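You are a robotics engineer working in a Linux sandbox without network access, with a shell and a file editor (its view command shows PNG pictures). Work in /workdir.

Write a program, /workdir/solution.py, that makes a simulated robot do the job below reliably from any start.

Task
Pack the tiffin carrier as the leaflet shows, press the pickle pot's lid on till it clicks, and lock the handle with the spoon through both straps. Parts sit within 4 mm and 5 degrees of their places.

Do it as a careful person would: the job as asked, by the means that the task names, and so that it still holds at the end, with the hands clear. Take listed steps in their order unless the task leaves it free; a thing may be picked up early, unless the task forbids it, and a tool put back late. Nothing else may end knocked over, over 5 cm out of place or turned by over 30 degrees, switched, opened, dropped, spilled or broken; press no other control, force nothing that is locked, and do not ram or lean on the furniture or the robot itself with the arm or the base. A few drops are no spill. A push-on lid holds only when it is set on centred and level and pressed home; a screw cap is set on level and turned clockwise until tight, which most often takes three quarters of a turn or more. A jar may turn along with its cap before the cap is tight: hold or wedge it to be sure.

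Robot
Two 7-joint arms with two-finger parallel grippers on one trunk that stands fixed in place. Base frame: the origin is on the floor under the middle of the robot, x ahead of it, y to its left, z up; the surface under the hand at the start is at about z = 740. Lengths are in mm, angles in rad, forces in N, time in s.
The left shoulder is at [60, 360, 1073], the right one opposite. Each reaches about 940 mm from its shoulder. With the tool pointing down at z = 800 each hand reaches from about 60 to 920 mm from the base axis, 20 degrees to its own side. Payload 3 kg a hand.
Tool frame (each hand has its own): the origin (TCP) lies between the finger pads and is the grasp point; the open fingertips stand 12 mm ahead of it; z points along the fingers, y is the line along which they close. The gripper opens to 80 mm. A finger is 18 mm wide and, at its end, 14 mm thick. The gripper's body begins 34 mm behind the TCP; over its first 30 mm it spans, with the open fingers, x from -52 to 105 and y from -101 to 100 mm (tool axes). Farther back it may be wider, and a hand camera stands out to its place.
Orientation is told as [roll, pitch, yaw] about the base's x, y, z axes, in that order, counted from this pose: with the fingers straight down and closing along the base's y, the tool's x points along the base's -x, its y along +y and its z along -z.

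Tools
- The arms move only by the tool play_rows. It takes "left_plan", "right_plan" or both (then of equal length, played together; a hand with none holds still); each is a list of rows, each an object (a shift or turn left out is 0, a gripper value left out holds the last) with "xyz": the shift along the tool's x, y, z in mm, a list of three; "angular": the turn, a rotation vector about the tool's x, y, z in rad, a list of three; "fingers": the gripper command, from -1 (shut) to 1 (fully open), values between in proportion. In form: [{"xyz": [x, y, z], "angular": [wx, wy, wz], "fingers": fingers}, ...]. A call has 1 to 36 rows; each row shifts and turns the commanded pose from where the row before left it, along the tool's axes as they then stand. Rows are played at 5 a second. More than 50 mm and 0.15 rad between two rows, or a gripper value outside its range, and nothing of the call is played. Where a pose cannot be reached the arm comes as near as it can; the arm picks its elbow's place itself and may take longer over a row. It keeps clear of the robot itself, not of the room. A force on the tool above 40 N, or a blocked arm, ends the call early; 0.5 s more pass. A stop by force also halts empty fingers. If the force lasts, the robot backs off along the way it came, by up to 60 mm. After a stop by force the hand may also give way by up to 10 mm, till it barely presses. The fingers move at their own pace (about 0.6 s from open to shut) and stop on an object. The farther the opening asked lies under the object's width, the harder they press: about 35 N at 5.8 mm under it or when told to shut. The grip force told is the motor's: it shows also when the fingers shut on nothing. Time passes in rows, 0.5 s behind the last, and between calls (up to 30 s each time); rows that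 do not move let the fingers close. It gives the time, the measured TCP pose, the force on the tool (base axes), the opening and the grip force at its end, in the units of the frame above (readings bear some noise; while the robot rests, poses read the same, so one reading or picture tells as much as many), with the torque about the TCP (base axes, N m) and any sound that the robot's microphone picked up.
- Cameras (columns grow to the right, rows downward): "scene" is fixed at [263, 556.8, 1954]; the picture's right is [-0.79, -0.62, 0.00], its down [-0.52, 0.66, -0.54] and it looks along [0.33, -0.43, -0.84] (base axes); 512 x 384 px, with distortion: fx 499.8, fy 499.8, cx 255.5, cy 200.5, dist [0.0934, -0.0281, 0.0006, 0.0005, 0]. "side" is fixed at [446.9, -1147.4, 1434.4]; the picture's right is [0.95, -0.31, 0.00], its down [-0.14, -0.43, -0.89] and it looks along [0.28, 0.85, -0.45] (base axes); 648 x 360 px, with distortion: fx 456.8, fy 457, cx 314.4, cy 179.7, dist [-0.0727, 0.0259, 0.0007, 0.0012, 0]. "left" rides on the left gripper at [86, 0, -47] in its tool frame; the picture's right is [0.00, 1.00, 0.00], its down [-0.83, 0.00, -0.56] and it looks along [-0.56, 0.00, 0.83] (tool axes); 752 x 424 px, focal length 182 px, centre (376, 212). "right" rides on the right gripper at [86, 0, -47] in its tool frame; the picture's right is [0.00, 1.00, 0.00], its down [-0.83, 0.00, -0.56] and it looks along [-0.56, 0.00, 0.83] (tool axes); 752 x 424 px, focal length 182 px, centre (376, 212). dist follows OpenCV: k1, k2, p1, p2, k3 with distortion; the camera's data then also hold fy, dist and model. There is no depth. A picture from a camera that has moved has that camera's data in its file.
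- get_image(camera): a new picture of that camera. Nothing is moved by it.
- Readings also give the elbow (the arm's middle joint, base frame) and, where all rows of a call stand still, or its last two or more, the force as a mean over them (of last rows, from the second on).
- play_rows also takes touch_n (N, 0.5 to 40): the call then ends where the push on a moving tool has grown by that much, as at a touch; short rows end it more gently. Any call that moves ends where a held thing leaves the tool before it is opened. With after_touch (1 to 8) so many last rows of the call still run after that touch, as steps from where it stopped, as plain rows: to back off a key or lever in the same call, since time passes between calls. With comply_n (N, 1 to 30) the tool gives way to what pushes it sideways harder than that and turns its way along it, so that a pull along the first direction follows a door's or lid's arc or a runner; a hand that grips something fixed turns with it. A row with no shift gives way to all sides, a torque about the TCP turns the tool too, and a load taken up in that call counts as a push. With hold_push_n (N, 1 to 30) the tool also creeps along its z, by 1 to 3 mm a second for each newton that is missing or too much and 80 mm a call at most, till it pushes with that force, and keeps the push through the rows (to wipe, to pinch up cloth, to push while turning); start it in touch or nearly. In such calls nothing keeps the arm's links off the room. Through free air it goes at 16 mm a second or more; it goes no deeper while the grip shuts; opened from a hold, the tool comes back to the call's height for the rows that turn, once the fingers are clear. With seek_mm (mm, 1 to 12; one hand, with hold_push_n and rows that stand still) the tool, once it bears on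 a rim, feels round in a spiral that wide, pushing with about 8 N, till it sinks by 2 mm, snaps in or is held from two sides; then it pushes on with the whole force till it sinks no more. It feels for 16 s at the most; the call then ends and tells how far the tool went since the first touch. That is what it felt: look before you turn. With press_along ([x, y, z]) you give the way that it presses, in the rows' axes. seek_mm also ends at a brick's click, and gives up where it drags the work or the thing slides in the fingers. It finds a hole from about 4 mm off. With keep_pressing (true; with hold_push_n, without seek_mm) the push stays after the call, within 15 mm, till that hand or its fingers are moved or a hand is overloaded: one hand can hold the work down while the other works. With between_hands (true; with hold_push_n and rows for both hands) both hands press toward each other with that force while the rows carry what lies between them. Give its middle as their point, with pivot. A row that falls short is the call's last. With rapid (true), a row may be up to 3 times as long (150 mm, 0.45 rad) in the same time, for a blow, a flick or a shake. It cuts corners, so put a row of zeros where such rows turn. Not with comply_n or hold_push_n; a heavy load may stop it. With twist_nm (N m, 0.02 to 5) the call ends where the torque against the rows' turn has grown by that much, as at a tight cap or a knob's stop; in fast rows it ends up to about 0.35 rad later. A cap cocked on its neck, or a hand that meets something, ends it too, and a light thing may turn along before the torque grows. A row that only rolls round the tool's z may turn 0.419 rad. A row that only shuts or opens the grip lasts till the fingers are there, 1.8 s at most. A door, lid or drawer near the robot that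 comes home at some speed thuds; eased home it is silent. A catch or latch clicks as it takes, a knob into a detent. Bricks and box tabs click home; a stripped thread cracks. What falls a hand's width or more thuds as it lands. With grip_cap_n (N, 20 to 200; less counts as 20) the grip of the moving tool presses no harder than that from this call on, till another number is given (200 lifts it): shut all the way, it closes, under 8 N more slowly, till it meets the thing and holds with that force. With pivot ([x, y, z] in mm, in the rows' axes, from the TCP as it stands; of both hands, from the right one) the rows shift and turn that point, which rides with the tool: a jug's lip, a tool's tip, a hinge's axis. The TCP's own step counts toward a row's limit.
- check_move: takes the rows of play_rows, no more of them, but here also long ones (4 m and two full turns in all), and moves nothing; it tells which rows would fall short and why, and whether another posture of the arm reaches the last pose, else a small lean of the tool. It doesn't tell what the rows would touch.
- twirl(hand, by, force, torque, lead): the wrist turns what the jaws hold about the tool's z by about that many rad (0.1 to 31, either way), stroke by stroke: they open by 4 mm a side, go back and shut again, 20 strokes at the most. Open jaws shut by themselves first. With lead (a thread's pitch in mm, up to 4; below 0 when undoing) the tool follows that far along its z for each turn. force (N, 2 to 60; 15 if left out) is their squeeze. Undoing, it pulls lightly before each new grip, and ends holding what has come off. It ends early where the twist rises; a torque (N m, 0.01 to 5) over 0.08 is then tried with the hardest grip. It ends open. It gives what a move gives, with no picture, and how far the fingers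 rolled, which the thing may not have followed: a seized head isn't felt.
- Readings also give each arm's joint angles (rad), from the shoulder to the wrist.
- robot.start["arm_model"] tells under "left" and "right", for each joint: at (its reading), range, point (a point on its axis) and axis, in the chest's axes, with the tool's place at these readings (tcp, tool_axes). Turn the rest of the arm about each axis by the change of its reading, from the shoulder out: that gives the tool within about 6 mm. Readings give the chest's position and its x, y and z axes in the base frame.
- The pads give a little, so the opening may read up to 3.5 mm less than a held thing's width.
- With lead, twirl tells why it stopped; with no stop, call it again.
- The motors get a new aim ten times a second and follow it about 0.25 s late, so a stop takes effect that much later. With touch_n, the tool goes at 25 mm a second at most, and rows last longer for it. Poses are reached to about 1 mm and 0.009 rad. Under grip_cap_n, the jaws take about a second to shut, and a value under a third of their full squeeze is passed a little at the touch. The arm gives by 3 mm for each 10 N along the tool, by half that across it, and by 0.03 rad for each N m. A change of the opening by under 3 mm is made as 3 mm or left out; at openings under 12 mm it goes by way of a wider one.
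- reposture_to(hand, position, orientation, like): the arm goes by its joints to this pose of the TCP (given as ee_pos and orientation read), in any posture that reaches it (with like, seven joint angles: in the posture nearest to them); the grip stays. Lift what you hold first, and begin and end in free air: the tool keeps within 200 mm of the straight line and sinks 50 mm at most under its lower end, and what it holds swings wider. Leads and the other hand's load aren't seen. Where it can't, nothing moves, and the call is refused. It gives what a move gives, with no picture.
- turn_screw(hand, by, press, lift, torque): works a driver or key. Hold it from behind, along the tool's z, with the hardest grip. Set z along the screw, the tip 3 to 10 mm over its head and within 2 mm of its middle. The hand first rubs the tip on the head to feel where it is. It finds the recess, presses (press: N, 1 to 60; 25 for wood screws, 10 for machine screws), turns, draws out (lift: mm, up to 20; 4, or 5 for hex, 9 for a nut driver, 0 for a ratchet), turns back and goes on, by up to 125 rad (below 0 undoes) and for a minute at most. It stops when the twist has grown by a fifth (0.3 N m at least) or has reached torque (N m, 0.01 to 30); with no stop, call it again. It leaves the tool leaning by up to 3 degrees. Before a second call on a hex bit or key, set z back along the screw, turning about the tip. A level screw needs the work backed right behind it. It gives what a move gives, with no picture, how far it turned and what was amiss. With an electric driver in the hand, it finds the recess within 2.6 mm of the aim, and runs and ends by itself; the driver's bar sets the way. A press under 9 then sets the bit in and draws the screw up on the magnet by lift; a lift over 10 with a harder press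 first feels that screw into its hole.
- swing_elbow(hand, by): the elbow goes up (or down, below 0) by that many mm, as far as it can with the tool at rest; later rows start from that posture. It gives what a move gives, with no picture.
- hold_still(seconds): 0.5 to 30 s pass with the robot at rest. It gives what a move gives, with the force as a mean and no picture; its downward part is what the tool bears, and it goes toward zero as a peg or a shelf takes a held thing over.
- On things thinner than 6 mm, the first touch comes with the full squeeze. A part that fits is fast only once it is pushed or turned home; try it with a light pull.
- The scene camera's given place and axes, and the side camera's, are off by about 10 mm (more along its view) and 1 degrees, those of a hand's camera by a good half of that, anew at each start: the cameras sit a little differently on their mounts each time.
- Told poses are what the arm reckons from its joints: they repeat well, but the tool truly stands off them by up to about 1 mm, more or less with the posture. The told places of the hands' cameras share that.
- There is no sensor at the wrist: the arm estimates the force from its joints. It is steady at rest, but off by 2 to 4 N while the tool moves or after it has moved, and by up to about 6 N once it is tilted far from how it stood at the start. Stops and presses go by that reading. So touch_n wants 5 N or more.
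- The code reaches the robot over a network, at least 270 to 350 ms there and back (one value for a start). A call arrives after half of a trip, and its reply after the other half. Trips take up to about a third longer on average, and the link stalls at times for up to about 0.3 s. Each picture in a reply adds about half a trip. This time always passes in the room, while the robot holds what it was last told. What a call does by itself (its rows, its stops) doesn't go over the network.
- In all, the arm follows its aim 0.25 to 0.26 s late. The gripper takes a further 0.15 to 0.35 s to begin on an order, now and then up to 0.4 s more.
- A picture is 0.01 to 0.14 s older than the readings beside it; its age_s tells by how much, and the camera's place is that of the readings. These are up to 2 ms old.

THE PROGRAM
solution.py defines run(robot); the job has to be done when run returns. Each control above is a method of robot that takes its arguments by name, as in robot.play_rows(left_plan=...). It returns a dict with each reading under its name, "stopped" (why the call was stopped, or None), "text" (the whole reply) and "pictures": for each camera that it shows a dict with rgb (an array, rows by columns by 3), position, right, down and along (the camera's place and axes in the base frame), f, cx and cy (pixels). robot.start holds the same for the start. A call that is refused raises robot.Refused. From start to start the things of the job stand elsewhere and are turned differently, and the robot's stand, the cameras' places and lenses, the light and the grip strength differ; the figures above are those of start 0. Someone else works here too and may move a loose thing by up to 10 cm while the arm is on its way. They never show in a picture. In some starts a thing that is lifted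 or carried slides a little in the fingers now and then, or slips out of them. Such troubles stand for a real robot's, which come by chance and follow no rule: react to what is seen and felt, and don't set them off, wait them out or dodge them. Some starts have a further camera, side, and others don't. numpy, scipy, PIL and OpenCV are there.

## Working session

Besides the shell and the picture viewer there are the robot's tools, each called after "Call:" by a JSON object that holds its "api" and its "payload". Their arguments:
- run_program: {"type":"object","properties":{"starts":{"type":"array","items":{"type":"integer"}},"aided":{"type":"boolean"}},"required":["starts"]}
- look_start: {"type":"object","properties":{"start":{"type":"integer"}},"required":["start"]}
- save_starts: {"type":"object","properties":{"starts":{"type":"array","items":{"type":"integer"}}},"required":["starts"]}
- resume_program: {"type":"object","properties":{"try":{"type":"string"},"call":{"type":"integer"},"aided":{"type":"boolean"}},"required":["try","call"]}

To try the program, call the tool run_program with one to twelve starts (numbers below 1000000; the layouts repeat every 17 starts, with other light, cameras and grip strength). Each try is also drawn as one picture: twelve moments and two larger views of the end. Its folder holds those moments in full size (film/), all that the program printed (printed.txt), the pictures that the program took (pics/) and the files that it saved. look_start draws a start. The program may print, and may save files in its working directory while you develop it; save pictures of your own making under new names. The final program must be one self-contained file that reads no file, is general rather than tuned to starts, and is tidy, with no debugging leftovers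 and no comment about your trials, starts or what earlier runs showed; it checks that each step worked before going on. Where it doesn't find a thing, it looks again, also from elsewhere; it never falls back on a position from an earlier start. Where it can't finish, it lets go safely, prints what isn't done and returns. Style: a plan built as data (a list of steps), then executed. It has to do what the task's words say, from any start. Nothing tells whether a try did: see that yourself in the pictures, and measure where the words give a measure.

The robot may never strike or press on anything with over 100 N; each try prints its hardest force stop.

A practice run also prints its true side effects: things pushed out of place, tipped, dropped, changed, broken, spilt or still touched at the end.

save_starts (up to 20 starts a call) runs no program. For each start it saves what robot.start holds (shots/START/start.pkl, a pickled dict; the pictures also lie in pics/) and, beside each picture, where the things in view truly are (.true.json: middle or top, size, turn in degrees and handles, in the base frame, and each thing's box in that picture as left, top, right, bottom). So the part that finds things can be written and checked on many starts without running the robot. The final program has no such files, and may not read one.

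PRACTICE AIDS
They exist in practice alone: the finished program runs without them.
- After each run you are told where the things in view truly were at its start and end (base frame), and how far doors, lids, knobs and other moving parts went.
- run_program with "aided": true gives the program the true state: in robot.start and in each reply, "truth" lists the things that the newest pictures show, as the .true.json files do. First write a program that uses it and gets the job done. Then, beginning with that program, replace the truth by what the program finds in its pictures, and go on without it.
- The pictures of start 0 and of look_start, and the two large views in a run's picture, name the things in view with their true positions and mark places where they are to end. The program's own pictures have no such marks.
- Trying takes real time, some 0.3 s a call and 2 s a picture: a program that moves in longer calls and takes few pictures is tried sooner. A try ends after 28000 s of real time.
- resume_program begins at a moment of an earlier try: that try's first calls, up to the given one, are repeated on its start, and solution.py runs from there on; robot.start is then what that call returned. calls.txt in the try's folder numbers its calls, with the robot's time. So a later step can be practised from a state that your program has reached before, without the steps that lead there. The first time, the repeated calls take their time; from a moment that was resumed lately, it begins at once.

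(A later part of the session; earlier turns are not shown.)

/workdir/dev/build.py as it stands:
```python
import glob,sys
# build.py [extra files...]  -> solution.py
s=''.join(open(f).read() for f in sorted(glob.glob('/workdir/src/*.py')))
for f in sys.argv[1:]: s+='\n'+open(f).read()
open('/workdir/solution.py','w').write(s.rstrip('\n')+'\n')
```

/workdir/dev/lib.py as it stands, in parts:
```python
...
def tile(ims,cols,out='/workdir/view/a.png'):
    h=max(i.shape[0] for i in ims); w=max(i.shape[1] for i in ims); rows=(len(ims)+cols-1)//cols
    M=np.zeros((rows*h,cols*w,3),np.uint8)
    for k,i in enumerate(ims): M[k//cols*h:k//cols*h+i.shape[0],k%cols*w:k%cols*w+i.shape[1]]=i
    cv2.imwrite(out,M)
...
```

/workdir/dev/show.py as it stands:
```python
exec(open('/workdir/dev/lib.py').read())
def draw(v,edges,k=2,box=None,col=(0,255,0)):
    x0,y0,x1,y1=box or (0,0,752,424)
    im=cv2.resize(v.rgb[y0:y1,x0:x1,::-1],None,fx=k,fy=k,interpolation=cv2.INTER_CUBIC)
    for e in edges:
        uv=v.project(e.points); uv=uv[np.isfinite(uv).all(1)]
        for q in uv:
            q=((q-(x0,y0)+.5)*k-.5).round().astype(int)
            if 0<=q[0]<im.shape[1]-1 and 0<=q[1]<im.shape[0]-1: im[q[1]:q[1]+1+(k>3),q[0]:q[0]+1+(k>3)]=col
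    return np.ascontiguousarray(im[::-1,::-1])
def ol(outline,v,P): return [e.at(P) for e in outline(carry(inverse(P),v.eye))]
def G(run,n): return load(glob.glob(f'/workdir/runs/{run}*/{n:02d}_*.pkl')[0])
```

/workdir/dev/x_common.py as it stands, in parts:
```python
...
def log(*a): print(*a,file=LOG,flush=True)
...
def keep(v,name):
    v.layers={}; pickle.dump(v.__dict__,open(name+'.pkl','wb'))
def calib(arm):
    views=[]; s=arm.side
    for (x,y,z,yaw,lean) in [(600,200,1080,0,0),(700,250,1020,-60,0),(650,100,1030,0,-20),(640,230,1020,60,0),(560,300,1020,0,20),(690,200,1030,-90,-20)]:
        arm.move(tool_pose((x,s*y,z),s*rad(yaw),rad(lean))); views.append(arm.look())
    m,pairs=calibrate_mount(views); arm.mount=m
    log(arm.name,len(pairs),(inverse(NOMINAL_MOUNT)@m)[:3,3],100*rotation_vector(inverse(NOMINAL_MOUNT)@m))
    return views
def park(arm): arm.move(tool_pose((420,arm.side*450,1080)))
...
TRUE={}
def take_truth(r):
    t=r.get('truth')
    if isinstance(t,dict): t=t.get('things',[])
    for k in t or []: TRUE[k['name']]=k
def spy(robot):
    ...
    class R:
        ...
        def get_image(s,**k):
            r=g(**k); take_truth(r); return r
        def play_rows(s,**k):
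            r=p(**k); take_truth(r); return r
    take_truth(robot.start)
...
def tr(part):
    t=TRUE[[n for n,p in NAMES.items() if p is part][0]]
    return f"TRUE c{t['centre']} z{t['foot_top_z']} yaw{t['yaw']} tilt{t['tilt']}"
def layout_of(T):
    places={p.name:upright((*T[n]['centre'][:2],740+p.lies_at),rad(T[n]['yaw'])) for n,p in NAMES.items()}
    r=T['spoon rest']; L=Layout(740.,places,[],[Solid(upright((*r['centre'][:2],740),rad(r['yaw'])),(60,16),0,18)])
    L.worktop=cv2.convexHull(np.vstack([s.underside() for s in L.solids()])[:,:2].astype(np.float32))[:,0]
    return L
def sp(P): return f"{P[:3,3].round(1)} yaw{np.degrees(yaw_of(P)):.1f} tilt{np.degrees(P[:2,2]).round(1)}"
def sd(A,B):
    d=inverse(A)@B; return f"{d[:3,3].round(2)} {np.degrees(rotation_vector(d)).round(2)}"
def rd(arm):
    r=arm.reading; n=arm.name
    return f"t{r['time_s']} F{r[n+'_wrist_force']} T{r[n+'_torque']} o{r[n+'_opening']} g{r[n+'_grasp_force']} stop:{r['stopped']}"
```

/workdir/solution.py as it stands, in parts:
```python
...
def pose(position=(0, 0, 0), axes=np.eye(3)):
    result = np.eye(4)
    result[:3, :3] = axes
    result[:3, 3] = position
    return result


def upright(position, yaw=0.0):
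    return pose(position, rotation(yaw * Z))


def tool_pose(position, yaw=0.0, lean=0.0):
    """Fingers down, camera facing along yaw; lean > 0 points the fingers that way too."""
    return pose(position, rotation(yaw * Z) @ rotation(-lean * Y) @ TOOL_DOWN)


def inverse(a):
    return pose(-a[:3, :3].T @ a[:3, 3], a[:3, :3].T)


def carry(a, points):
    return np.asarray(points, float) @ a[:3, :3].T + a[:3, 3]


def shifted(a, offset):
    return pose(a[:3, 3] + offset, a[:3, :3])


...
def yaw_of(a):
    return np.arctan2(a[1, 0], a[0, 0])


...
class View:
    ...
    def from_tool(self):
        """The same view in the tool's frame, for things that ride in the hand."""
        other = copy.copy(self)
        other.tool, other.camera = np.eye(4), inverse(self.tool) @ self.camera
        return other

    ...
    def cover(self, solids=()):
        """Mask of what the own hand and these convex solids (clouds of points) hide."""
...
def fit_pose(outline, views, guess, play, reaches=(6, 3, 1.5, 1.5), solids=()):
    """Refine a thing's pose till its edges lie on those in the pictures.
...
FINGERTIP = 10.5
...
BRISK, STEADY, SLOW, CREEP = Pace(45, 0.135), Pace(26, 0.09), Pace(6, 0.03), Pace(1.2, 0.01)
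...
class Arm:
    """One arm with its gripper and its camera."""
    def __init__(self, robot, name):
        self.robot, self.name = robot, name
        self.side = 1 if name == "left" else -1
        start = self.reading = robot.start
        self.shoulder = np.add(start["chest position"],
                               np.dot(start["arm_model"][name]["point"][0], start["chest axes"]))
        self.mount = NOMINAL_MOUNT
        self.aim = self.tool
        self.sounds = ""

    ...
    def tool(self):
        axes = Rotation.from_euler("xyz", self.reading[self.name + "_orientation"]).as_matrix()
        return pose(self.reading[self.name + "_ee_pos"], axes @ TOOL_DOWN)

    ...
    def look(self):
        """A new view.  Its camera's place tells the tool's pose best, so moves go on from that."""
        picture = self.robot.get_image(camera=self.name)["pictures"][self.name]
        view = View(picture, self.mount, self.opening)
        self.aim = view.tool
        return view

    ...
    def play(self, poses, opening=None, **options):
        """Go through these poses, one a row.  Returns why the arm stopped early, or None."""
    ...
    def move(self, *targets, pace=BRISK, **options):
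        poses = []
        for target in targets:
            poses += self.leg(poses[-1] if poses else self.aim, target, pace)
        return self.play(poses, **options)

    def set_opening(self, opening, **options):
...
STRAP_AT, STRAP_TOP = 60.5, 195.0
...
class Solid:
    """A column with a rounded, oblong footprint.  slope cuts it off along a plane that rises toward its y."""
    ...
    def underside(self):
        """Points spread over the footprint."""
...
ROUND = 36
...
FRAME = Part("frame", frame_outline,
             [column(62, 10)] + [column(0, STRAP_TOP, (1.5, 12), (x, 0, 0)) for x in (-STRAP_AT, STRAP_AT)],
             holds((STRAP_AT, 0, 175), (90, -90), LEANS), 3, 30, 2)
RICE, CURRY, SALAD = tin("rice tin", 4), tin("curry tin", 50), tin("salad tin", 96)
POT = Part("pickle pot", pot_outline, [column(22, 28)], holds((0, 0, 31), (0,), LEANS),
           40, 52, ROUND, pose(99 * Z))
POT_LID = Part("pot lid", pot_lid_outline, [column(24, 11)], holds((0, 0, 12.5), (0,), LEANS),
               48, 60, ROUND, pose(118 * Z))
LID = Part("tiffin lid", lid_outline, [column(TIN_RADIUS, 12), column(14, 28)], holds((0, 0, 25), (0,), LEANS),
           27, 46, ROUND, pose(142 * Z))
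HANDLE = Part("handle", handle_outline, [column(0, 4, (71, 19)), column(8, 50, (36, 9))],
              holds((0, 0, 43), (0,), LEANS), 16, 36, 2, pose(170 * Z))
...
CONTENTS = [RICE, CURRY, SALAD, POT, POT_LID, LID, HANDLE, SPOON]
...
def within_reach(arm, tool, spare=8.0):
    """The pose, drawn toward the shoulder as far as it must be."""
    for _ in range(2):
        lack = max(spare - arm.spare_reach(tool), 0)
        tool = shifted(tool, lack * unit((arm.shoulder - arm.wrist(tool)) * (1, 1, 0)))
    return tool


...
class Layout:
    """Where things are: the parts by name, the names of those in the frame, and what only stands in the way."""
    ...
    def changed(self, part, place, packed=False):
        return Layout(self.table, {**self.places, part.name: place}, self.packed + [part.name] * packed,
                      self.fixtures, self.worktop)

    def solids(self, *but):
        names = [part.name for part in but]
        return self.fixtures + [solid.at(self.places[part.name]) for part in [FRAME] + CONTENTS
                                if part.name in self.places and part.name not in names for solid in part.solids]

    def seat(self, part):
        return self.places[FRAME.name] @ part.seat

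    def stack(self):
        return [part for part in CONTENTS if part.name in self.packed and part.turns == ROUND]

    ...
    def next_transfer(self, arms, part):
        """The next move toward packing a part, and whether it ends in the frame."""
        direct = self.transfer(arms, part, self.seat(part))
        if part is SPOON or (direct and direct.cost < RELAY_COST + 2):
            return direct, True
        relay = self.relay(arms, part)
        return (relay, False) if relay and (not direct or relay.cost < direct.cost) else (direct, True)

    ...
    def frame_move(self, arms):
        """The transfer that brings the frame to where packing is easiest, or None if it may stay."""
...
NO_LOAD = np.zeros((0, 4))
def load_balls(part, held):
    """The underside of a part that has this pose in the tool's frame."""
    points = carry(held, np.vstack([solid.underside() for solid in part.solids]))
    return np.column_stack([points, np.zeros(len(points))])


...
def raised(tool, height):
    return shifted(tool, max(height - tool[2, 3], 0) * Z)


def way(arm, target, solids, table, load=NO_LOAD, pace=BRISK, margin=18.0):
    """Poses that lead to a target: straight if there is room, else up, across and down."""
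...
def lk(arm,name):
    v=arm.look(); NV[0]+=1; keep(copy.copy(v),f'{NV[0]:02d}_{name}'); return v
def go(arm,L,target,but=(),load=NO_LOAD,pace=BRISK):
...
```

View /workdir/view/a.png

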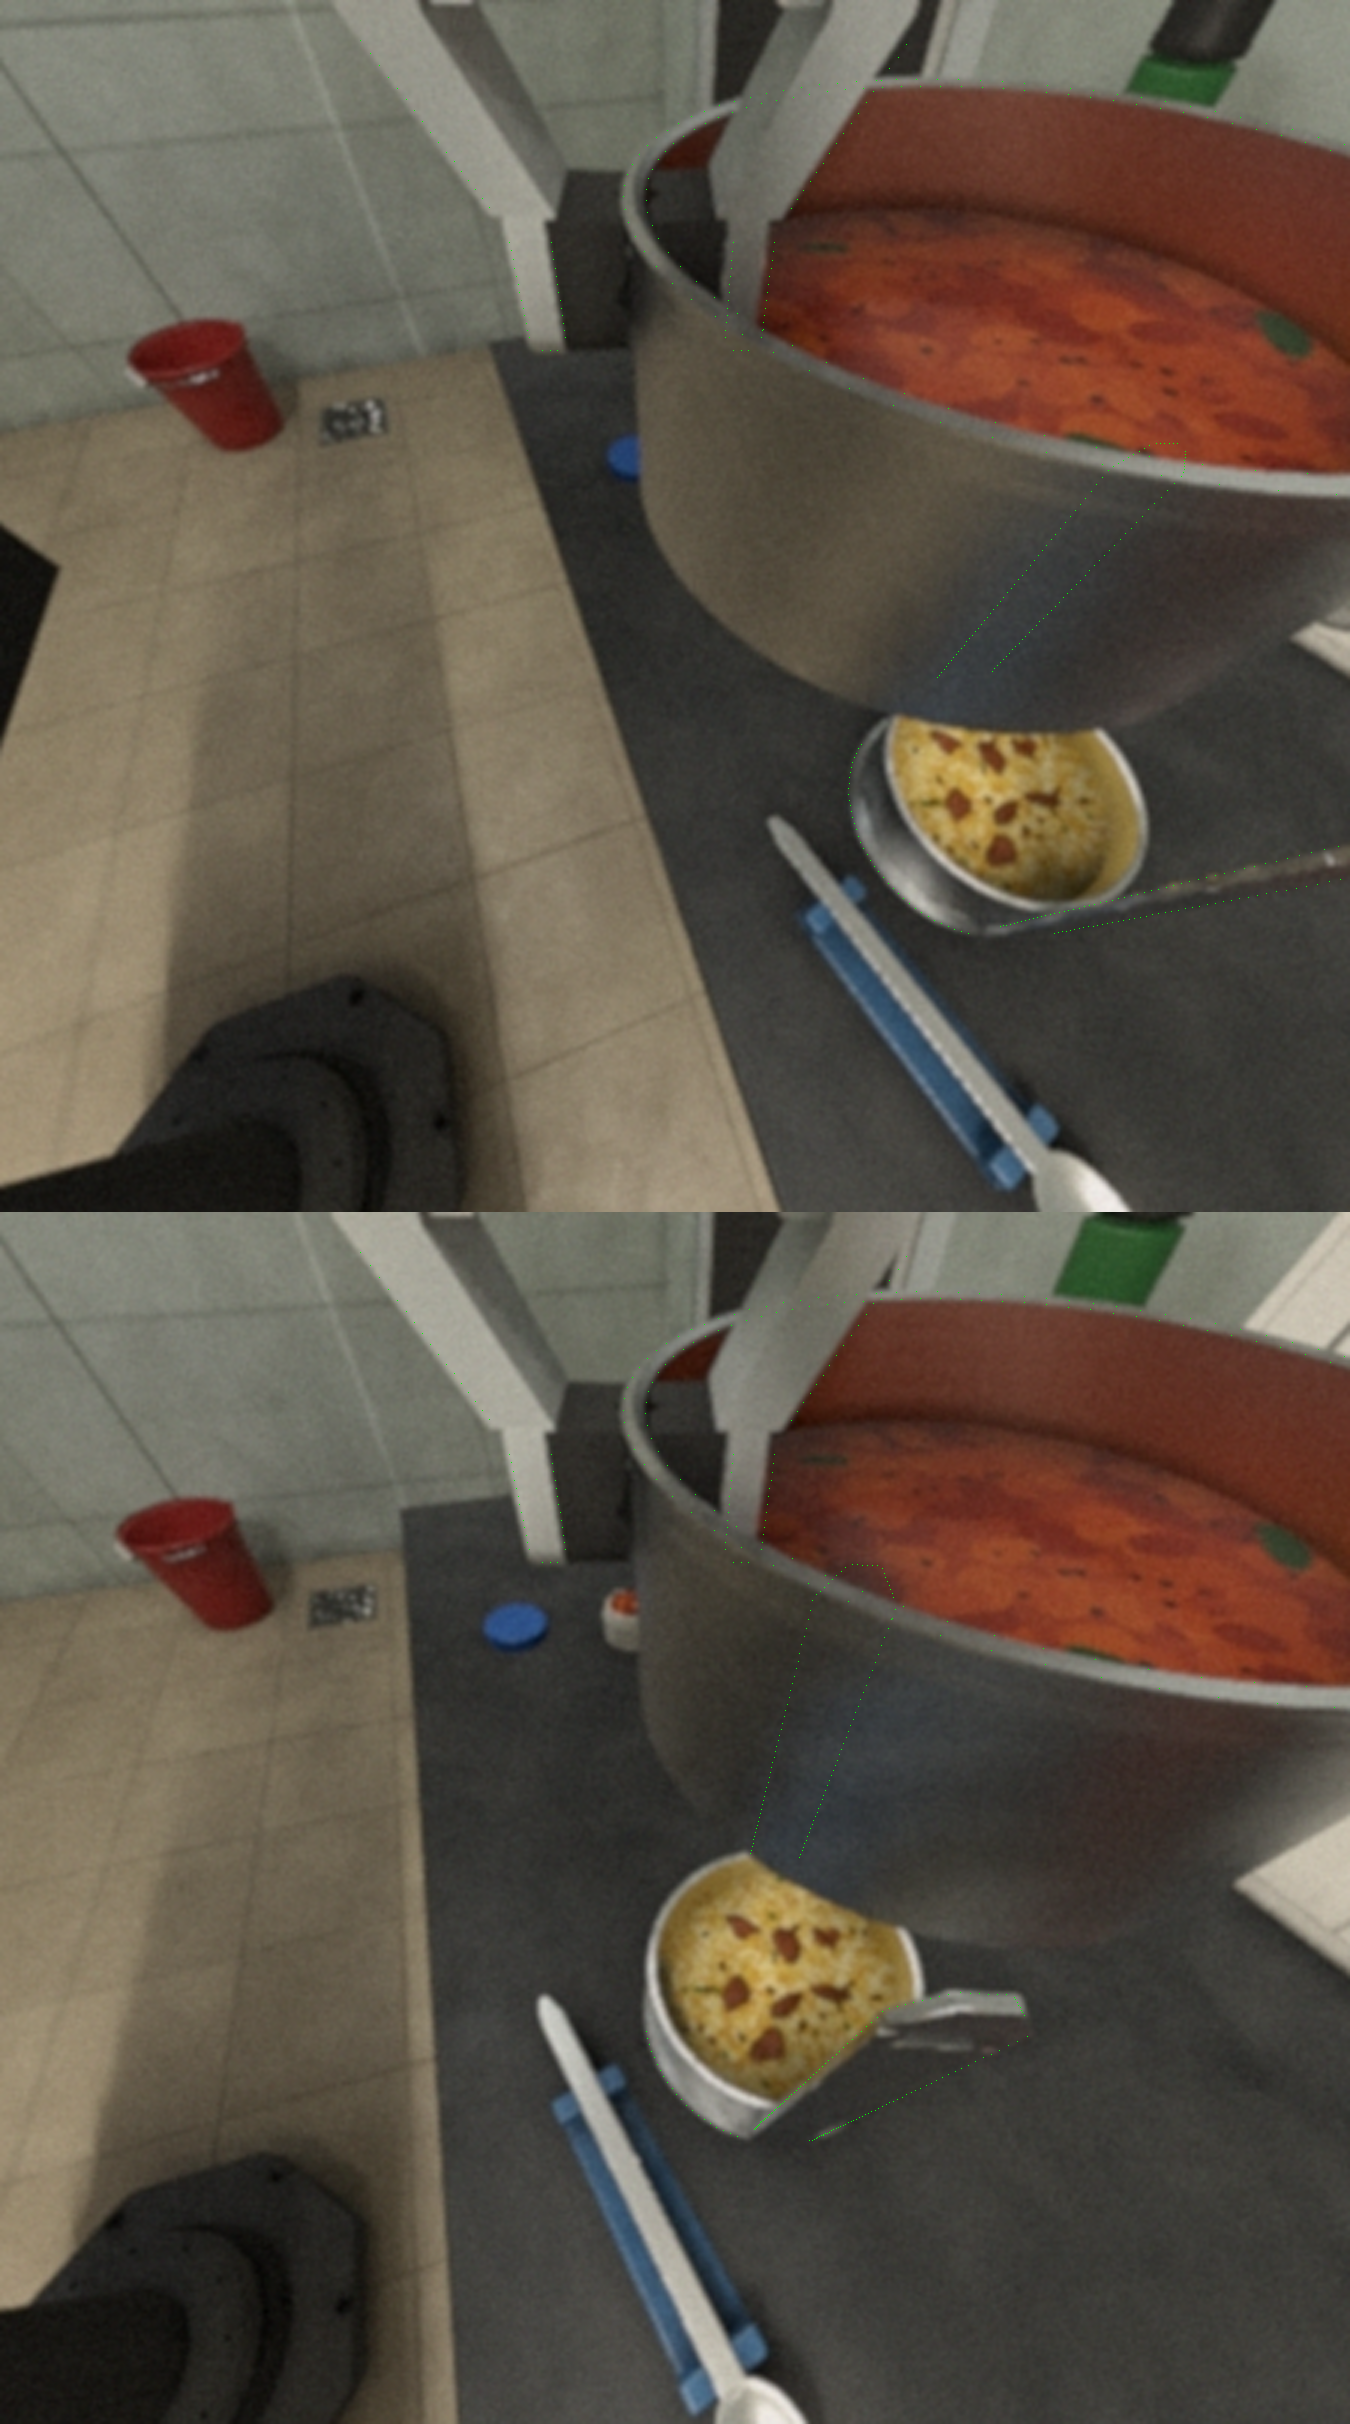

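```bash
cd /workdir && python3 - <<'EOF'
s=open('dev/x_common.py').read()
s=s.replace("r=g(**k); take_truth(r); return r","r=g(**k); CALLS[0]+=1; take_truth(r); return r").replace("r=p(**k); take_truth(r); return r","r=p(**k); CALLS[0]+=1; take_truth(r); return r")
s+='''CALLS=[0]
STATE=None
def checkpoint(name,arms,L):
    st=dict(call=CALLS[0],arms=[{k:v for k,v in a.__dict__.items() if k not in('robot','reading')} for a in arms],
            L=dict(table=L.table,places=L.places,packed=L.packed,fixtures=[f.__dict__ for f in L.fixtures],worktop=L.worktop),TRUE=TRUE)
    pickle.dump(st,open(f'state_{name}.st','wb')); log('CHECKPOINT',name,CALLS[0])
def restore(robot):
    import base64
    st=pickle.loads(base64.b64decode(STATE)); arms=[]
    for d in st['arms']:
        a=Arm.__new__(Arm); a.__dict__.update(d); a.robot=robot; a.reading=robot.start; arms.append(a)
    d=st['L']; d['fixtures']=[Solid(**f) for f in d['fixtures']]; CALLS[0]=st['call']; TRUE.update(st['TRUE'])
    return arms,Layout(**d)
'''
open('dev/x_common.py','w').write(s)
open('dev/build.py','w').write('''import glob,sys,base64,pickle
# build.py [extra files...]  -> solution.py
s=''.join(open(f).read() for f in sorted(glob.glob('/workdir/src/*.py')))
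for f in sys.argv[1:]:
    if f.endswith('.st'):
        b=open(f,'rb').read(); s+='\\nSTATE=%r\\n'%base64.b64encode(b); print('resume at call',pickle.loads(b)['call'])
    elif '=' in f: s+='\\n'+f+'\\n'
    else: s+='\\n'+open(f).read()
compile(s,'solution.py','exec')
open('/workdir/solution.py','w').write(s.rstrip('\\n')+'\\n')
''')
EOF
cat > dev/x2.py <<'EOF'
NV=[0]
def lk(arm,name):
    v=arm.look(); NV[0]+=1; keep(copy.copy(v),f'{NV[0]:02d}_{name}'); return v
def go(arm,L,target,but=(),load=NO_LOAD,pace=BRISK):
    s=arm.play(way(arm,target,L.solids(*but),L.table,load,pace))
    if s: log('STOP',s,arm.reading['text'])
def fill(L): 
    return max([0]+[p.seat[2,3]+52 for p in L.stack() if p in (RICE,CURRY,SALAD)])
def ff(f): return f'{f.share:.2f}/{f.count}'
def xfer(L,part,T,packs):
    arm=T.arm; log('=====',part.name,arm.name,'lean',np.degrees(np.arcsin(T.grip[2,0])).round(),T.cost,NV)
    src=T.source; tool=src@T.grip
    arm.play([arm.aim],part.gape)
    go(arm,L,within_reach(arm,shifted(tool,110*Z))); vs=[lk(arm,'a')]
    arm.move(shifted(tool,45*Z)); vs.append(lk(arm,'b'))
    yp=0 if part.turns==ROUND else .1
    f=fit_pose(part.outline,vs,src,(8,8,3,0,0,yp)); log('src',sp(f.place),ff(f),tr(part))
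    src=f.place; tool=src@T.grip
    arm.move(shifted(tool,25*Z),pace=STEADY); s=arm.move(tool,pace=SLOW,touch_n=8); log('down',rd(arm))
    v=lk(arm,'c')
    arm.set_opening(0); log('shut',rd(arm))
    arm.move(shifted(arm.aim,40*Z),pace=SLOW)
    def inhand(v,held):
        f=fit_pose(part.outline,[v.from_tool()],held,(3,3,3,.1,.1,yp)); log('held',sd(inverse(T.grip),f.place),ff(f),tr(part)); return f.place
    held=inhand(lk(arm,'e'),inverse(T.grip)); tgt=T.target
    if not packs:
        go(arm,L,shifted(tgt@inverse(held),15*Z),[part],load_balls(part,held),STEADY)
        held=inhand(lk(arm,'f'),held)
    else:
        top=L.table+STRAP_TOP+14
        over=raised(tgt,top)@inverse(held)
        base={RICE.name:FRAME,CURRY.name:RICE,SALAD.name:CURRY,POT.name:SALAD,POT_LID.name:POT,LID.name:SALAD,HANDLE.name:LID}[part.name]
        F=L.places[base.name]
        vs=[]
        for off in (-70*over[:3,0]*(1,1,0)*-1+30*Z,0*Z):
            go(arm,L,within_reach(arm,shifted(over,off)),[part],load_balls(part,held),STEADY) if off.any() else arm.move(over,pace=STEADY)
            v=lk(arm,'g'); held=inhand(v,held)
            body=carry(held,np.vstack([s.underside() for s in part.solids]+[s.underside()+s.top*Z for s in part.solids[:1]]))
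            c=v.cover([carry(v.tool,body)]); v.cover=lambda solids=(),c=c:c
            vs.append(v); g=fit_pose(base.outline,vs,F,(4,4,2,0,0,.01*(base is FRAME))); log('base',sp(g.place),ff(g),tr(base))
        tgt=shifted(tgt,(g.place[:3,3]-tgt[:3,3])*(1,1,0))
        for z in (top-10,):
            s=arm.move(raised(tgt,z)@inverse(held),pace=SLOW,touch_n=7); log('desc',rd(arm))
            v=lk(arm,'h'); held=inhand(v,held)
    s=arm.move(shifted(tgt,10*Z)@inverse(held),pace=SLOW,touch_n=7); log('near',rd(arm))
    v=lk(arm,'n'); held=inhand(v,held)
    s=arm.move(shifted(tgt,-10*Z)@inverse(held),pace=CREEP,touch_n=6); log('touch',rd(arm)[:90])
    v=lk(arm,'i'); held=inhand(v,held); log('  at',sd(tgt,v.tool@held))
    arm.set_opening(part.gape); log('open',rd(arm))
    v=lk(arm,'j'); f=fit_pose(part.outline,[v],tgt,(3,3,5,.1,.1,yp)); log('  at',sd(tgt,f.place),ff(f),tr(part))
    if part is POT_LID:
        arm.move(shifted(arm.aim,30*Z),pace=STEADY); arm.set_opening(14)
        v=lk(arm,'p'); f=fit_pose(part.outline,[v],f.place,(3,3,5,.1,.1,yp)); log('  at',sd(tgt,f.place),ff(f),tr(part))
        p=pose(f.place[:3,3]+(11+FINGERTIP)*Z,arm.aim[:3,:3])
        arm.move(shifted(p,6*Z),pace=SLOW); arm.move(shifted(p,-6*Z),pace=CREEP,touch_n=6); log('touch',rd(arm)[:90],sp(arm.tool))
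        for n in (8,14,20,26,30):
            arm.play([arm.aim]*5,hold_push_n=n); log(n,rd(arm),sp(arm.tool),tr(part),[k for k in arm.reading if 'left' not in k and 'right' not in k], arm.reading['text'].split('chest axes')[-1][60:])
            lk(arm,'q'); log(tr(part))
    arm.move(raised(shifted(arm.aim,40*Z),L.table+STRAP_TOP+25 if packs else 0),pace=STEADY)
    v2=lk(arm,'k'); f=fit_pose(part.outline,[v,v2],f.place,(3,3,5,.1,.1,yp)); log('  at',sd(tgt,f.place),ff(f),tr(part),tr(FRAME))
    return L.changed(part,f.place if packs else upright((*f.place[:2,3],L.table),yaw_of(f.place)),packs)
def run(robot):
    robot=spy(robot)
    def use(T):
        for a in arms:
            if a is not T.arm and a.aim[0,3]>450: go(a,L,tool_pose((420,a.side*450,1080)))
    if STATE: arms,L=restore(robot)
    else:
        arms=[Arm(robot,'left'),Arm(robot,'right')]
        park(arms[1]); calib(arms[0]); park(arms[0]); calib(arms[1]); park(arms[1])
        L=layout_of(TRUE)
        T=L.frame_move(arms)
        if T: L=xfer(L,FRAME,T,False)
    for i,p in enumerate(CONTENTS[:UPTO]):
        if p.name in L.packed: continue
        for k in range(2):
            T,d=L.next_transfer(arms,p); use(T); L=xfer(L,p,T,d)
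            if d: break
        for a in arms: a.play([a.aim])
        checkpoint(i+1,arms,L)
    for a in arms: go(a,L,tool_pose((420,a.side*450,1080)))
UPTO=7
EOF
python3 dev/build.py dev/x_common.py dev/x2.py
```

```text
(no output)
```

Call:
{"api": "run_program", "payload": {"starts": [0], "aided": true}}

```text
start 0: the program ran to its end; ended at 448 s after 274 calls; force stops 0; side effects: none; picture: runs/010_start0/film.png
truly, at the start (base frame, mm): tiffin frame middle [831.0, -1.0, 837.0], turned -177.0 degrees; chicken rice tin middle [651.0, 153.0, 766.0], turned -88.0 degrees; curry tin middle [831.0, -208.0, 766.0], turned 103.0 degrees; salad tin middle [846.0, 207.0, 766.0], turned 78.0 degrees; pickle pot middle [746.0, 353.0, 754.0], turned 118.0 degrees; tiffin lid middle [661.0, -288.0, 754.0], turned -31.0 degrees; tiffin handle middle [830.0, -376.0, 765.0], turned 74.0 degrees; tiffin spoon middle [653.0, -28.0, 759.0], turned -75.0 degrees; pickle pot lid middle [656.0, 379.0, 746.0], turned -33.0 degrees; spoon rest middle [653.0, -28.0, 749.0], turned -75.0 degrees
truly, at the end (base frame, mm): tiffin frame middle [733.0, 39.0, 837.0], turned -110.0 degrees; chicken rice tin middle [732.0, 39.0, 770.0], turned -91.0 degrees; curry tin middle [734.0, 39.0, 816.0], turned 130.0 degrees; salad tin middle [732.0, 41.0, 862.0], turned 41.0 degrees; pickle pot middle [732.0, 42.0, 860.0], turned 49.0 degrees; tiffin lid middle [732.0, 40.0, 896.0], turned 10.0 degrees; tiffin handle middle [733.0, 41.0, 935.0], turned 70.0 degrees; tiffin spoon middle [653.0, -28.0, 759.0], turned -75.0 degrees; pickle pot lid middle [732.0, 42.0, 872.0], turned -101.0 degrees
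```

```bash
cd /workdir && grep -E "base|=====" runs/010_start0/log.txt | head -12; sed -n '/===== pickle pot /,$p' runs/010_start0/log.txt | cut -c1-260
```

```text
===== frame left lean -24.0 6.9219853310581545 [0]
===== rice tin right lean 0.0 0.06211387089290752 [9]
base [734.8  38.8 739.8] yaw-109.5 tilt[0. 0.] 0.62/62 TRUE c[733.0, 39.0, 837.0] z[740.0, 935.0] yaw-110.0 tilt0
base [733.7  39.6 742. ] yaw-109.4 tilt[0. 0.] 0.73/191 TRUE c[733.0, 39.0, 837.0] z[740.0, 935.0] yaw-110.0 tilt0
===== curry tin right lean 0.0 0.0651525383941948 [20]
base [733.4  38.6 746.2] yaw70.0 tilt[-0.2 -0.2] 0.81/66 TRUE c[732.0, 39.0, 770.0] z[744.0, 796.0] yaw-91.0 tilt0
base [733.5  38.9 745.9] yaw70.0 tilt[-0.2 -0.2] 0.77/159 TRUE c[732.0, 39.0, 770.0] z[744.0, 796.0] yaw-91.0 tilt0
===== salad tin left lean 0.0 0.32147815815704306 [31]
base [733.5  41.7 791.6] yaw70.0 tilt[-0.1 -0.1] 1.00/43 TRUE c[733.0, 39.0, 816.0] z[790.0, 842.0] yaw130.0 tilt0
base [733.   40.7 789.9] yaw70.0 tilt[-0.1 -0.1] 0.84/119 TRUE c[733.0, 39.0, 816.0] z[790.0, 842.0] yaw130.0 tilt0
===== pickle pot left lean 0.0 2.602809992080413 [42]
base [731.9  40.7 835.9] yaw70.0 tilt[-0.1  0. ] 0.80/93 TRUE c[733.0, 40.0, 862.0] z[836.0, 888.0] yaw41.0 tilt0
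===== pickle pot left lean 0.0 2.602809992080413 [42]
src [747.2 353.4 737.2] yaw-2.0 tilt[0. 0.] 0.99/207 TRUE c[746.0, 353.0, 754.0] z[740.0, 768.0] yaw118.0 tilt0
down t267.8 F[0.8, -1.1, 0.2] T[0.29, 0.23, 0.22] o52.2 g0.0 stop:None
shut t271.4 F[0.7, -1.1, 0.2] T[0.29, 0.23, 0.22] o39.8 g34.8 stop:None
held [1.08 0.09 0.76] [-0.19  0.57  0.  ] 0.89/74 TRUE c[745.0, 353.0, 794.0] z[780.0, 808.0] yaw118.0 tilt0
held [1.56 0.12 0.52] [-0.17  0.33  0.  ] 0.87/70 TRUE c[709.0, 108.0, 996.0] z[982.0, 1011.0] yaw51.0 tilt0
base [731.9  40.7 835.9] yaw70.0 tilt[-0.1  0. ] 0.80/93 TRUE c[733.0, 40.0, 862.0] z[836.0, 888.0] yaw41.0 tilt0
held [1.33 0.15 0.63] [-0.2  0.4  0. ] 0.86/70 TRUE c[732.0, 43.0, 965.0] z[950.0, 979.0] yaw50.0 tilt1
base [732.3  40.6 835.7] yaw70.0 tilt[-0.1  0. ] 0.85/222 TRUE c[733.0, 40.0, 862.0] z[836.0, 888.0] yaw41.0 tilt0
desc t282.2 F[-0.3, 0.3, 1.4] T[0.12, -0.01, 0.15] o39.8 g35.2 stop:None
held [1.34 0.16 0.63] [-0.19  0.4   0.  ] 0.87/72 TRUE c[731.0, 43.0, 956.0] z[942.0, 970.0] yaw50.0 tilt0
near t287.2 F[0.7, -1.4, -0.5] T[0.15, 0.16, 0.16] o39.8 g35.2 stop:None
held [ 2.77  0.16 -0.09] [ 0.04 -0.07  0.  ] 0.86/67 TRUE c[731.0, 42.0, 866.0] z[852.0, 880.0] yaw50.0 tilt1
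touch t290.6 F[1.3, 0.2, 0.6] T[0.15, 0.1, 0.17] o39.8 g34.8 stop:stopped in row 10 (left hand):
held [ 4.2   0.18 -0.81] [ 0.02 -0.6   0.  ] 0.86/68 TRUE c[731.0, 42.0, 860.0] z[846.0, 874.0] yaw50.0 tilt0
  at [ 3.81 -0.27  3.33] [ 0.06 -0.82 -0.09]
open t293.7 F[1.2, 0.0, 0.6] T[0.15, 0.08, 0.17] o51.8 g0.1 stop:None
  at [-0.31  0.37  2.27] [0.84 5.22 0.  ] 0.54/53 TRUE c[731.0, 42.0, 860.0] z[846.0, 874.0] yaw50.0 tilt0
  at [-2.66 -0.38  6.5 ] [-0.07  1.41 -0.01] 0.82/162 TRUE c[731.0, 42.0, 860.0] z[846.0, 874.0] yaw50.0 tilt0 TRUE c[733.0, 39.0, 837.0] z[740.0, 935.0] yaw-110.0 tilt0
CHECKPOINT 4 168
===== pot lid left lean 0.0 2.6034588293317302 [53]
src [657.1 379.4 738.3] yaw-3.0 tilt[0. 0.] 0.99/134 TRUE c[656.0, 379.0, 746.0] z[740.0, 751.0] yaw-33.0 tilt0
down t309.6 F[-3.2, -0.1, 6.0] T[0.34, 0.05, 0.29] o59.8 g0.6 stop:None
shut t313.3 F[-0.6, -0.6, 5.7] T[0.28, -0.04, 0.3] o46.6 g35.0 stop:None
held [ 0.55 -0.02 -0.77] [ 0.02 -0.71  0.  ] 1.00/51 TRUE c[656.0, 379.0, 785.0] z[779.0, 791.0] yaw-33.0 tilt1
held [ 1.14 -0.03 -1.14] [ 0.06 -1.01  0.  ] 1.00/51 TRUE c[709.0, 106.0, 986.0] z[980.0, 992.0] yaw-100.0 tilt1
base [731.3  41.6 844.1] yaw-70.0 tilt[ 0.5 -1.3] 0.86/50 TRUE c[731.0, 42.0, 860.0] z[846.0, 874.0] yaw50.0 tilt0
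held [ 1.22 -0.01 -1.18] [ 0.09 -1.15  0.  ] 1.00/51 TRUE c[733.0, 40.0, 956.0] z[950.0, 962.0] yaw-100.0 tilt1
base [731.5  41.6 842.6] yaw-70.0 tilt[ 0.5 -1.3] 0.90/145 TRUE c[731.0, 42.0, 860.0] z[846.0, 874.0] yaw50.0 tilt0
desc t324.1 F[0.3, -1.1, 1.1] T[0.27, 0.07, 0.22] o46.6 g35.4 stop:None
held [ 1.37 -0.04 -1.32] [ 0.08 -1.34  0.  ] 1.00/51 TRUE c[732.0, 42.0, 947.0] z[941.0, 953.0] yaw-100.0 tilt1
near t328.4 F[0.3, 0.1, 1.5] T[0.0, -0.03, 0.06] o46.6 g35.0 stop:None
held [ 1.41  0.03 -1.35] [-0.19 -1.4  -0.  ] 0.96/49 TRUE c[732.0, 43.0, 875.0] z[869.0, 882.0] yaw-100.0 tilt1
touch t331.2 F[0.6, 0.6, 2.2] T[-0.06, 0.16, 0.16] o46.6 g34.9 stop:stopped in row 7 (left hand)
held [ 1.52 -0.03 -1.36] [-0.05 -1.27 -0.  ] 0.96/49 TRUE c[732.0, 42.0, 873.0] z[867.0, 880.0] yaw-100.0 tilt1
  at [0.61 0.88 7.67] [ 0.28 -0.1  -0.15]
open t334.3 F[-0.2, 0.7, 1.1] T[0.08, 0.0, 0.13] o59.6 g0.0 stop:None
  at [-1.52  0.2  -1.51] [-0.29 -0.6  -0.07] 0.26/18 TRUE c[732.0, 42.0, 873.0] z[867.0, 879.0] yaw-100.0 tilt0
  at [-3.12 -0.41  0.45] [-0.76 -1.09 -0.07] 0.26/18 TRUE c[732.0, 42.0, 873.0] z[867.0, 879.0] yaw-100.0 tilt0
touch t343.3 F[-0.3, 0.8, 2.8] T[0.02, -0.11, 0.15] o13.9 g0.1 stop:stopped in row 5 (left hand) [730.6  42.9 890.4] yaw109.9 tilt[-0.3  1.2]
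8 t345.2 F[-0.5, -0.1, 8.1] T[0.03, -0.07, 0.1] o13.9 g0.0 stop:None [730.2  43.4 890.2] yaw109.9 tilt[-0.2  1.1] TRUE c[732.0, 42.0, 872.0] z[866.0, 878.0] yaw-100.0 tilt0 ['stopped', 'text', 'time_s', 'chest position', 'chest axes', 'truth', 'pictures'] 
TRUE c[732.0, 42.0, 872.0] z[866.0, 878.0] yaw-100.0 tilt0
14 t347.5 F[-2.4, 1.3, 14.6] T[0.02, -0.02, 0.05] o13.9 g0.1 stop:None [730.8  43.1 890. ] yaw109.9 tilt[-0.1  1. ] TRUE c[732.0, 42.0, 872.0] z[866.0, 878.0] yaw-100.0 tilt0 ['stopped', 'text', 'time_s', 'chest position', 'chest axes', 'truth', 'pictures'] 
TRUE c[732.0, 42.0, 872.0] z[866.0, 878.0] yaw-100.0 tilt0
20 t349.8 F[-1.4, 1.5, 20.6] T[0.02, -0.03, 0.06] o13.9 g0.0 stop:None [731.   42.9 889.6] yaw109.9 tilt[0.1 0.9] TRUE c[733.0, 41.0, 872.0] z[866.0, 878.0] yaw-100.0 tilt0 ['stopped', 'text', 'time_s', 'chest position', 'chest axes', 'truth', 'pictures'] 
TRUE c[733.0, 41.0, 872.0] z[866.0, 878.0] yaw-100.0 tilt0
26 t352.1 F[-3.3, 2.7, 27.0] T[0.03, 0.03, 0.05] o13.9 g0.0 stop:None [731.5  42.5 889.5] yaw109.9 tilt[0.3 0.8] TRUE c[733.0, 41.0, 872.0] z[866.0, 877.0] yaw-100.0 tilt0 ['stopped', 'text', 'time_s', 'chest position', 'chest axes', 'truth', 'pictures'] 
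TRUE c[733.0, 41.0, 872.0] z[866.0, 877.0] yaw-100.0 tilt0
30 t354.4 F[-2.1, 1.6, 29.7] T[0.01, 0.03, 0.06] o13.9 g0.0 stop:None [732.1  42.2 889.4] yaw109.9 tilt[0.4 0.7] TRUE c[734.0, 41.0, 872.0] z[866.0, 877.0] yaw-100.0 tilt0 ['stopped', 'text', 'time_s', 'chest position', 'chest axes', 'truth', 'pictures'] 
TRUE c[734.0, 41.0, 872.0] z[866.0, 877.0] yaw-100.0 tilt0
  at [-4.62  0.43  8.89] [-2.26 -8.62 -0.38] 0.44/55 TRUE c[732.0, 42.0, 872.0] z[866.0, 878.0] yaw-101.0 tilt0 TRUE c[733.0, 39.0, 837.0] z[740.0, 935.0] yaw-110.0 tilt0
CHECKPOINT 5 213
===== tiffin lid right lean -12.0 0.4610119751345079 [70]
src [ 661.2 -287.8  742.1] yaw9.0 tilt[0. 0.] 0.96/213 TRUE c[661.0, -288.0, 754.0] z[740.0, 768.0] yaw-31.0 tilt0
down t372.6 F[0.0, -1.7, 2.6] T[0.12, -0.03, 0.06] o45.6 g0.2 stop:None
shut t375.7 F[1.3, -0.6, 4.1] T[0.02, -0.22, 0.17] o26.9 g34.9 stop:None
held [ 0.13  0.08 -1.45] [0.16 0.1  0.  ] 0.85/64 TRUE c[660.0, -287.0, 793.0] z[779.0, 807.0] yaw-31.0 tilt0
held [-0.79 -0.75 -0.63] [-0.65  0.24  0.  ] 0.50/38 TRUE c[688.0, -11.0, 990.0] z[976.0, 1004.0] yaw9.0 tilt0
base [733.9  41.7 836.5] yaw70.0 tilt[-0.1  0. ] 0.54/19 TRUE c[732.0, 41.0, 862.0] z[836.0, 888.0] yaw41.0 tilt0
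held [-0.02 -0.2  -0.86] [-0.27 -0.32  0.  ] 0.53/40 TRUE c[731.0, 41.0, 961.0] z[947.0, 975.0] yaw10.0 tilt0
base [733.3  40.1 838.7] yaw70.0 tilt[-0.1  0. ] 0.63/81 TRUE c[732.0, 41.0, 862.0] z[836.0, 888.0] yaw41.0 tilt0
desc t387.2 F[0.0, -0.7, -0.1] T[0.03, -0.09, 0.15] o26.9 g34.7 stop:None
held [-0.28 -0.39 -0.74] [-0.47 -0.14  0.  ] 0.58/44 TRUE c[732.0, 41.0, 951.0] z[935.0, 967.0] yaw10.0 tilt1
near t390.7 F[0.9, -0.2, 1.9] T[-0.19, 0.18, 0.05] o26.9 g35.3 stop:None
held [ 0.57  0.27 -0.98] [-0.3  -0.58  0.  ] 0.46/35 TRUE c[732.0, 41.0, 903.0] z[889.0, 918.0] yaw10.0 tilt1
touch t394.7 F[0.9, -0.5, 0.6] T[-0.07, 0.07, -0.07] o26.9 g35.2 stop:stopped in row 13 (right h
held [-0.04 -0.24 -0.78] [-0.41 -0.43  0.  ] 0.40/30 TRUE c[733.0, 41.0, 896.0] z[882.0, 911.0] yaw10.0 tilt0
  at [ 0.18 -0.33  2.74] [-0.17 -0.5   0.1 ]
open t397.6 F[2.2, -0.4, 0.6] T[-0.09, 0.13, 0.08] o45.9 g0.1 stop:None
  at [0.76 0.64 0.31] [1.   0.33 0.  ] 0.38/31 TRUE c[732.0, 40.0, 896.0] z[882.0, 910.0] yaw10.0 tilt0
  at [-0.1  -0.12  2.03] [-0.09 -0.34 -0.01] 0.62/118 TRUE c[732.0, 40.0, 896.0] z[882.0, 910.0] yaw10.0 tilt0 TRUE c[733.0, 39.0, 837.0] z[740.0, 935.0] yaw-110.0 tilt0
CHECKPOINT 6 243
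===== handle right lean -12.0 0.8110735130899559 [81]
src [ 831.2 -376.5  742.8] yaw73.8 tilt[0. 0.] 0.87/360 TRUE c[830.0, -376.0, 765.0] z[740.0, 790.0] yaw74.0 tilt0
down t413.9 F[-0.6, -0.9, -0.6] T[0.21, -0.25, 0.2] o35.9 g0.0 stop:None
shut t417.0 F[-0.5, -1.2, -0.7] T[0.27, -0.24, 0.18] o15.0 g34.5 stop:None
held [-0.1   0.16 -0.43] [ 0.94 -0.23  0.06] 0.73/81 TRUE c[830.0, -376.0, 805.0] z[780.0, 830.0] yaw74.0 tilt0
held [-0.19  0.3  -0.53] [0.82 0.   0.15] 0.65/71 TRUE c[708.0, -23.0, 1001.0] z[976.0, 1027.0] yaw70.0 tilt1
base [734.4  40.  884.2] yaw50.0 tilt[-0.3 -0.2] 0.93/14 TRUE c[732.0, 40.0, 896.0] z[882.0, 910.0] yaw10.0 tilt0
held [-0.81 -0.01  0.12] [1.26 0.61 0.44] 0.46/55 TRUE c[730.0, 41.0, 971.0] z[945.0, 997.0] yaw70.0 tilt1
base [733.4  39.8 884.4] yaw50.0 tilt[-0.3 -0.2] 0.85/56 TRUE c[732.0, 40.0, 896.0] z[882.0, 910.0] yaw10.0 tilt0
desc t428.9 F[0.9, -0.1, 0.6] T[-0.02, 0.04, 0.01] o15.0 g34.8 stop:None
held [-0.87 -0.2   0.42] [1.57 0.5  0.42] 0.50/60 TRUE c[732.0, 42.0, 962.0] z[936.0, 987.0] yaw70.0 tilt1
near t431.2 F[-0.2, -1.1, 2.7] T[0.03, -0.09, 0.04] o15.0 g35.5 stop:None
held [-1.19 -0.06  0.57] [2.18 0.97 0.69] 0.50/62 TRUE c[732.0, 41.0, 942.0] z[916.0, 967.0] yaw70.0 tilt1
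touch t434.8 F[0.8, -0.5, 1.5] T[0.03, 0.01, 0.1] o15.0 g34.8 stop:stopped in row 12 (right hand
held [-2.07 -0.13  1.51] [3.03 1.78 1.2 ] 0.39/56 TRUE c[732.0, 41.0, 935.0] z[909.0, 961.0] yaw70.0 tilt1
  at [-0.55 -0.61  4.68] [1.2  0.85 0.88]
open t438.0 F[0.4, -0.4, 1.6] T[0.05, 0.0, 0.11] o36.0 g0.0 stop:None
  at [ 0.08 -0.18  1.7 ] [-0.   -0.13 -0.11] 0.50/89 TRUE c[733.0, 41.0, 935.0] z[910.0, 960.0] yaw70.0 tilt0
  at [1.3  0.04 1.71] [ 0.18 -0.12 -0.07] 0.60/228 TRUE c[733.0, 41.0, 935.0] z[910.0, 960.0] yaw70.0 tilt0 TRUE c[733.0, 39.0, 837.0] z[740.0, 935.0] yaw-110.0 tilt0
CHECKPOINT 7 272
```

```bash
cd /workdir && ls runs/010_start0/*.pkl | xargs -n1 basename | tr '\n' ' ' | tail -c 460 && python3 - <<'EOF'
exec(open('/workdir/dev/show.py').read())
ims=[draw(G('010',n),[],2,(226,60,526,330)) for n in (45,46,50,52,56,60,61,64,69)]
tile(ims,3)
EOF
python3 dev/build.py dev/x_common.py dev/x2.py runs/010_start0/state_4.st UPTO=5; sed -i 's/r=p(\*\*k); CALLS\[0\]+=1;/r=p(**k); CALLS[0]+=1; extra(r);/' dev/x_common.py; cat >> dev/x_common.py <<'EOF'
def extra(r):
    ls=[l for l in r['text'].split('\n') if not l.startswith(('time_s','left_','right_','chest','left joints','right joints','stopped in row'))]
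    ks=[k for k in r if not k.startswith(('time_s','left_','right_','chest','left joints','right joints')) and k not in('stopped','text','truth','pictures')]
    if ls or ks: log('   EXTRA',CALLS[0],ls,{k:r[k] for k in ks})
EOF
python3 dev/build.py dev/x_common.py dev/x2.py runs/010_start0/state_4.st UPTO=5
```

```text
 42_k.pkl 43_a.pkl 44_b.pkl 45_c.pkl 46_e.pkl 47_g.pkl 48_g.pkl 49_h.pkl 50_n.pkl 51_i.pkl 52_j.pkl 53_k.pkl 54_a.pkl 55_b.pkl 56_c.pkl 57_e.pkl 58_g.pkl 59_g.pkl 60_h.pkl 61_n.pkl 62_i.pkl 63_j.pkl 64_p.pkl 65_q.pkl 66_q.pkl 67_q.pkl 68_q.pkl 69_q.pkl 70_k.pkl 71_a.pkl 72_b.pkl 73_c.pkl 74_e.pkl 75_g.pkl 76_g.pkl 77_h.pkl 78_n.pkl 79_i.pkl 80_j.pkl 81_k.pkl 82_a.pkl 83_b.pkl 84_c.pkl 85_e.pkl 86_g.pkl 87_g.pkl 88_h.pkl 89_n.pkl 90_i.pkl 91_j.pkl 92_k.pkl resume at call 168
resume at call 168
```

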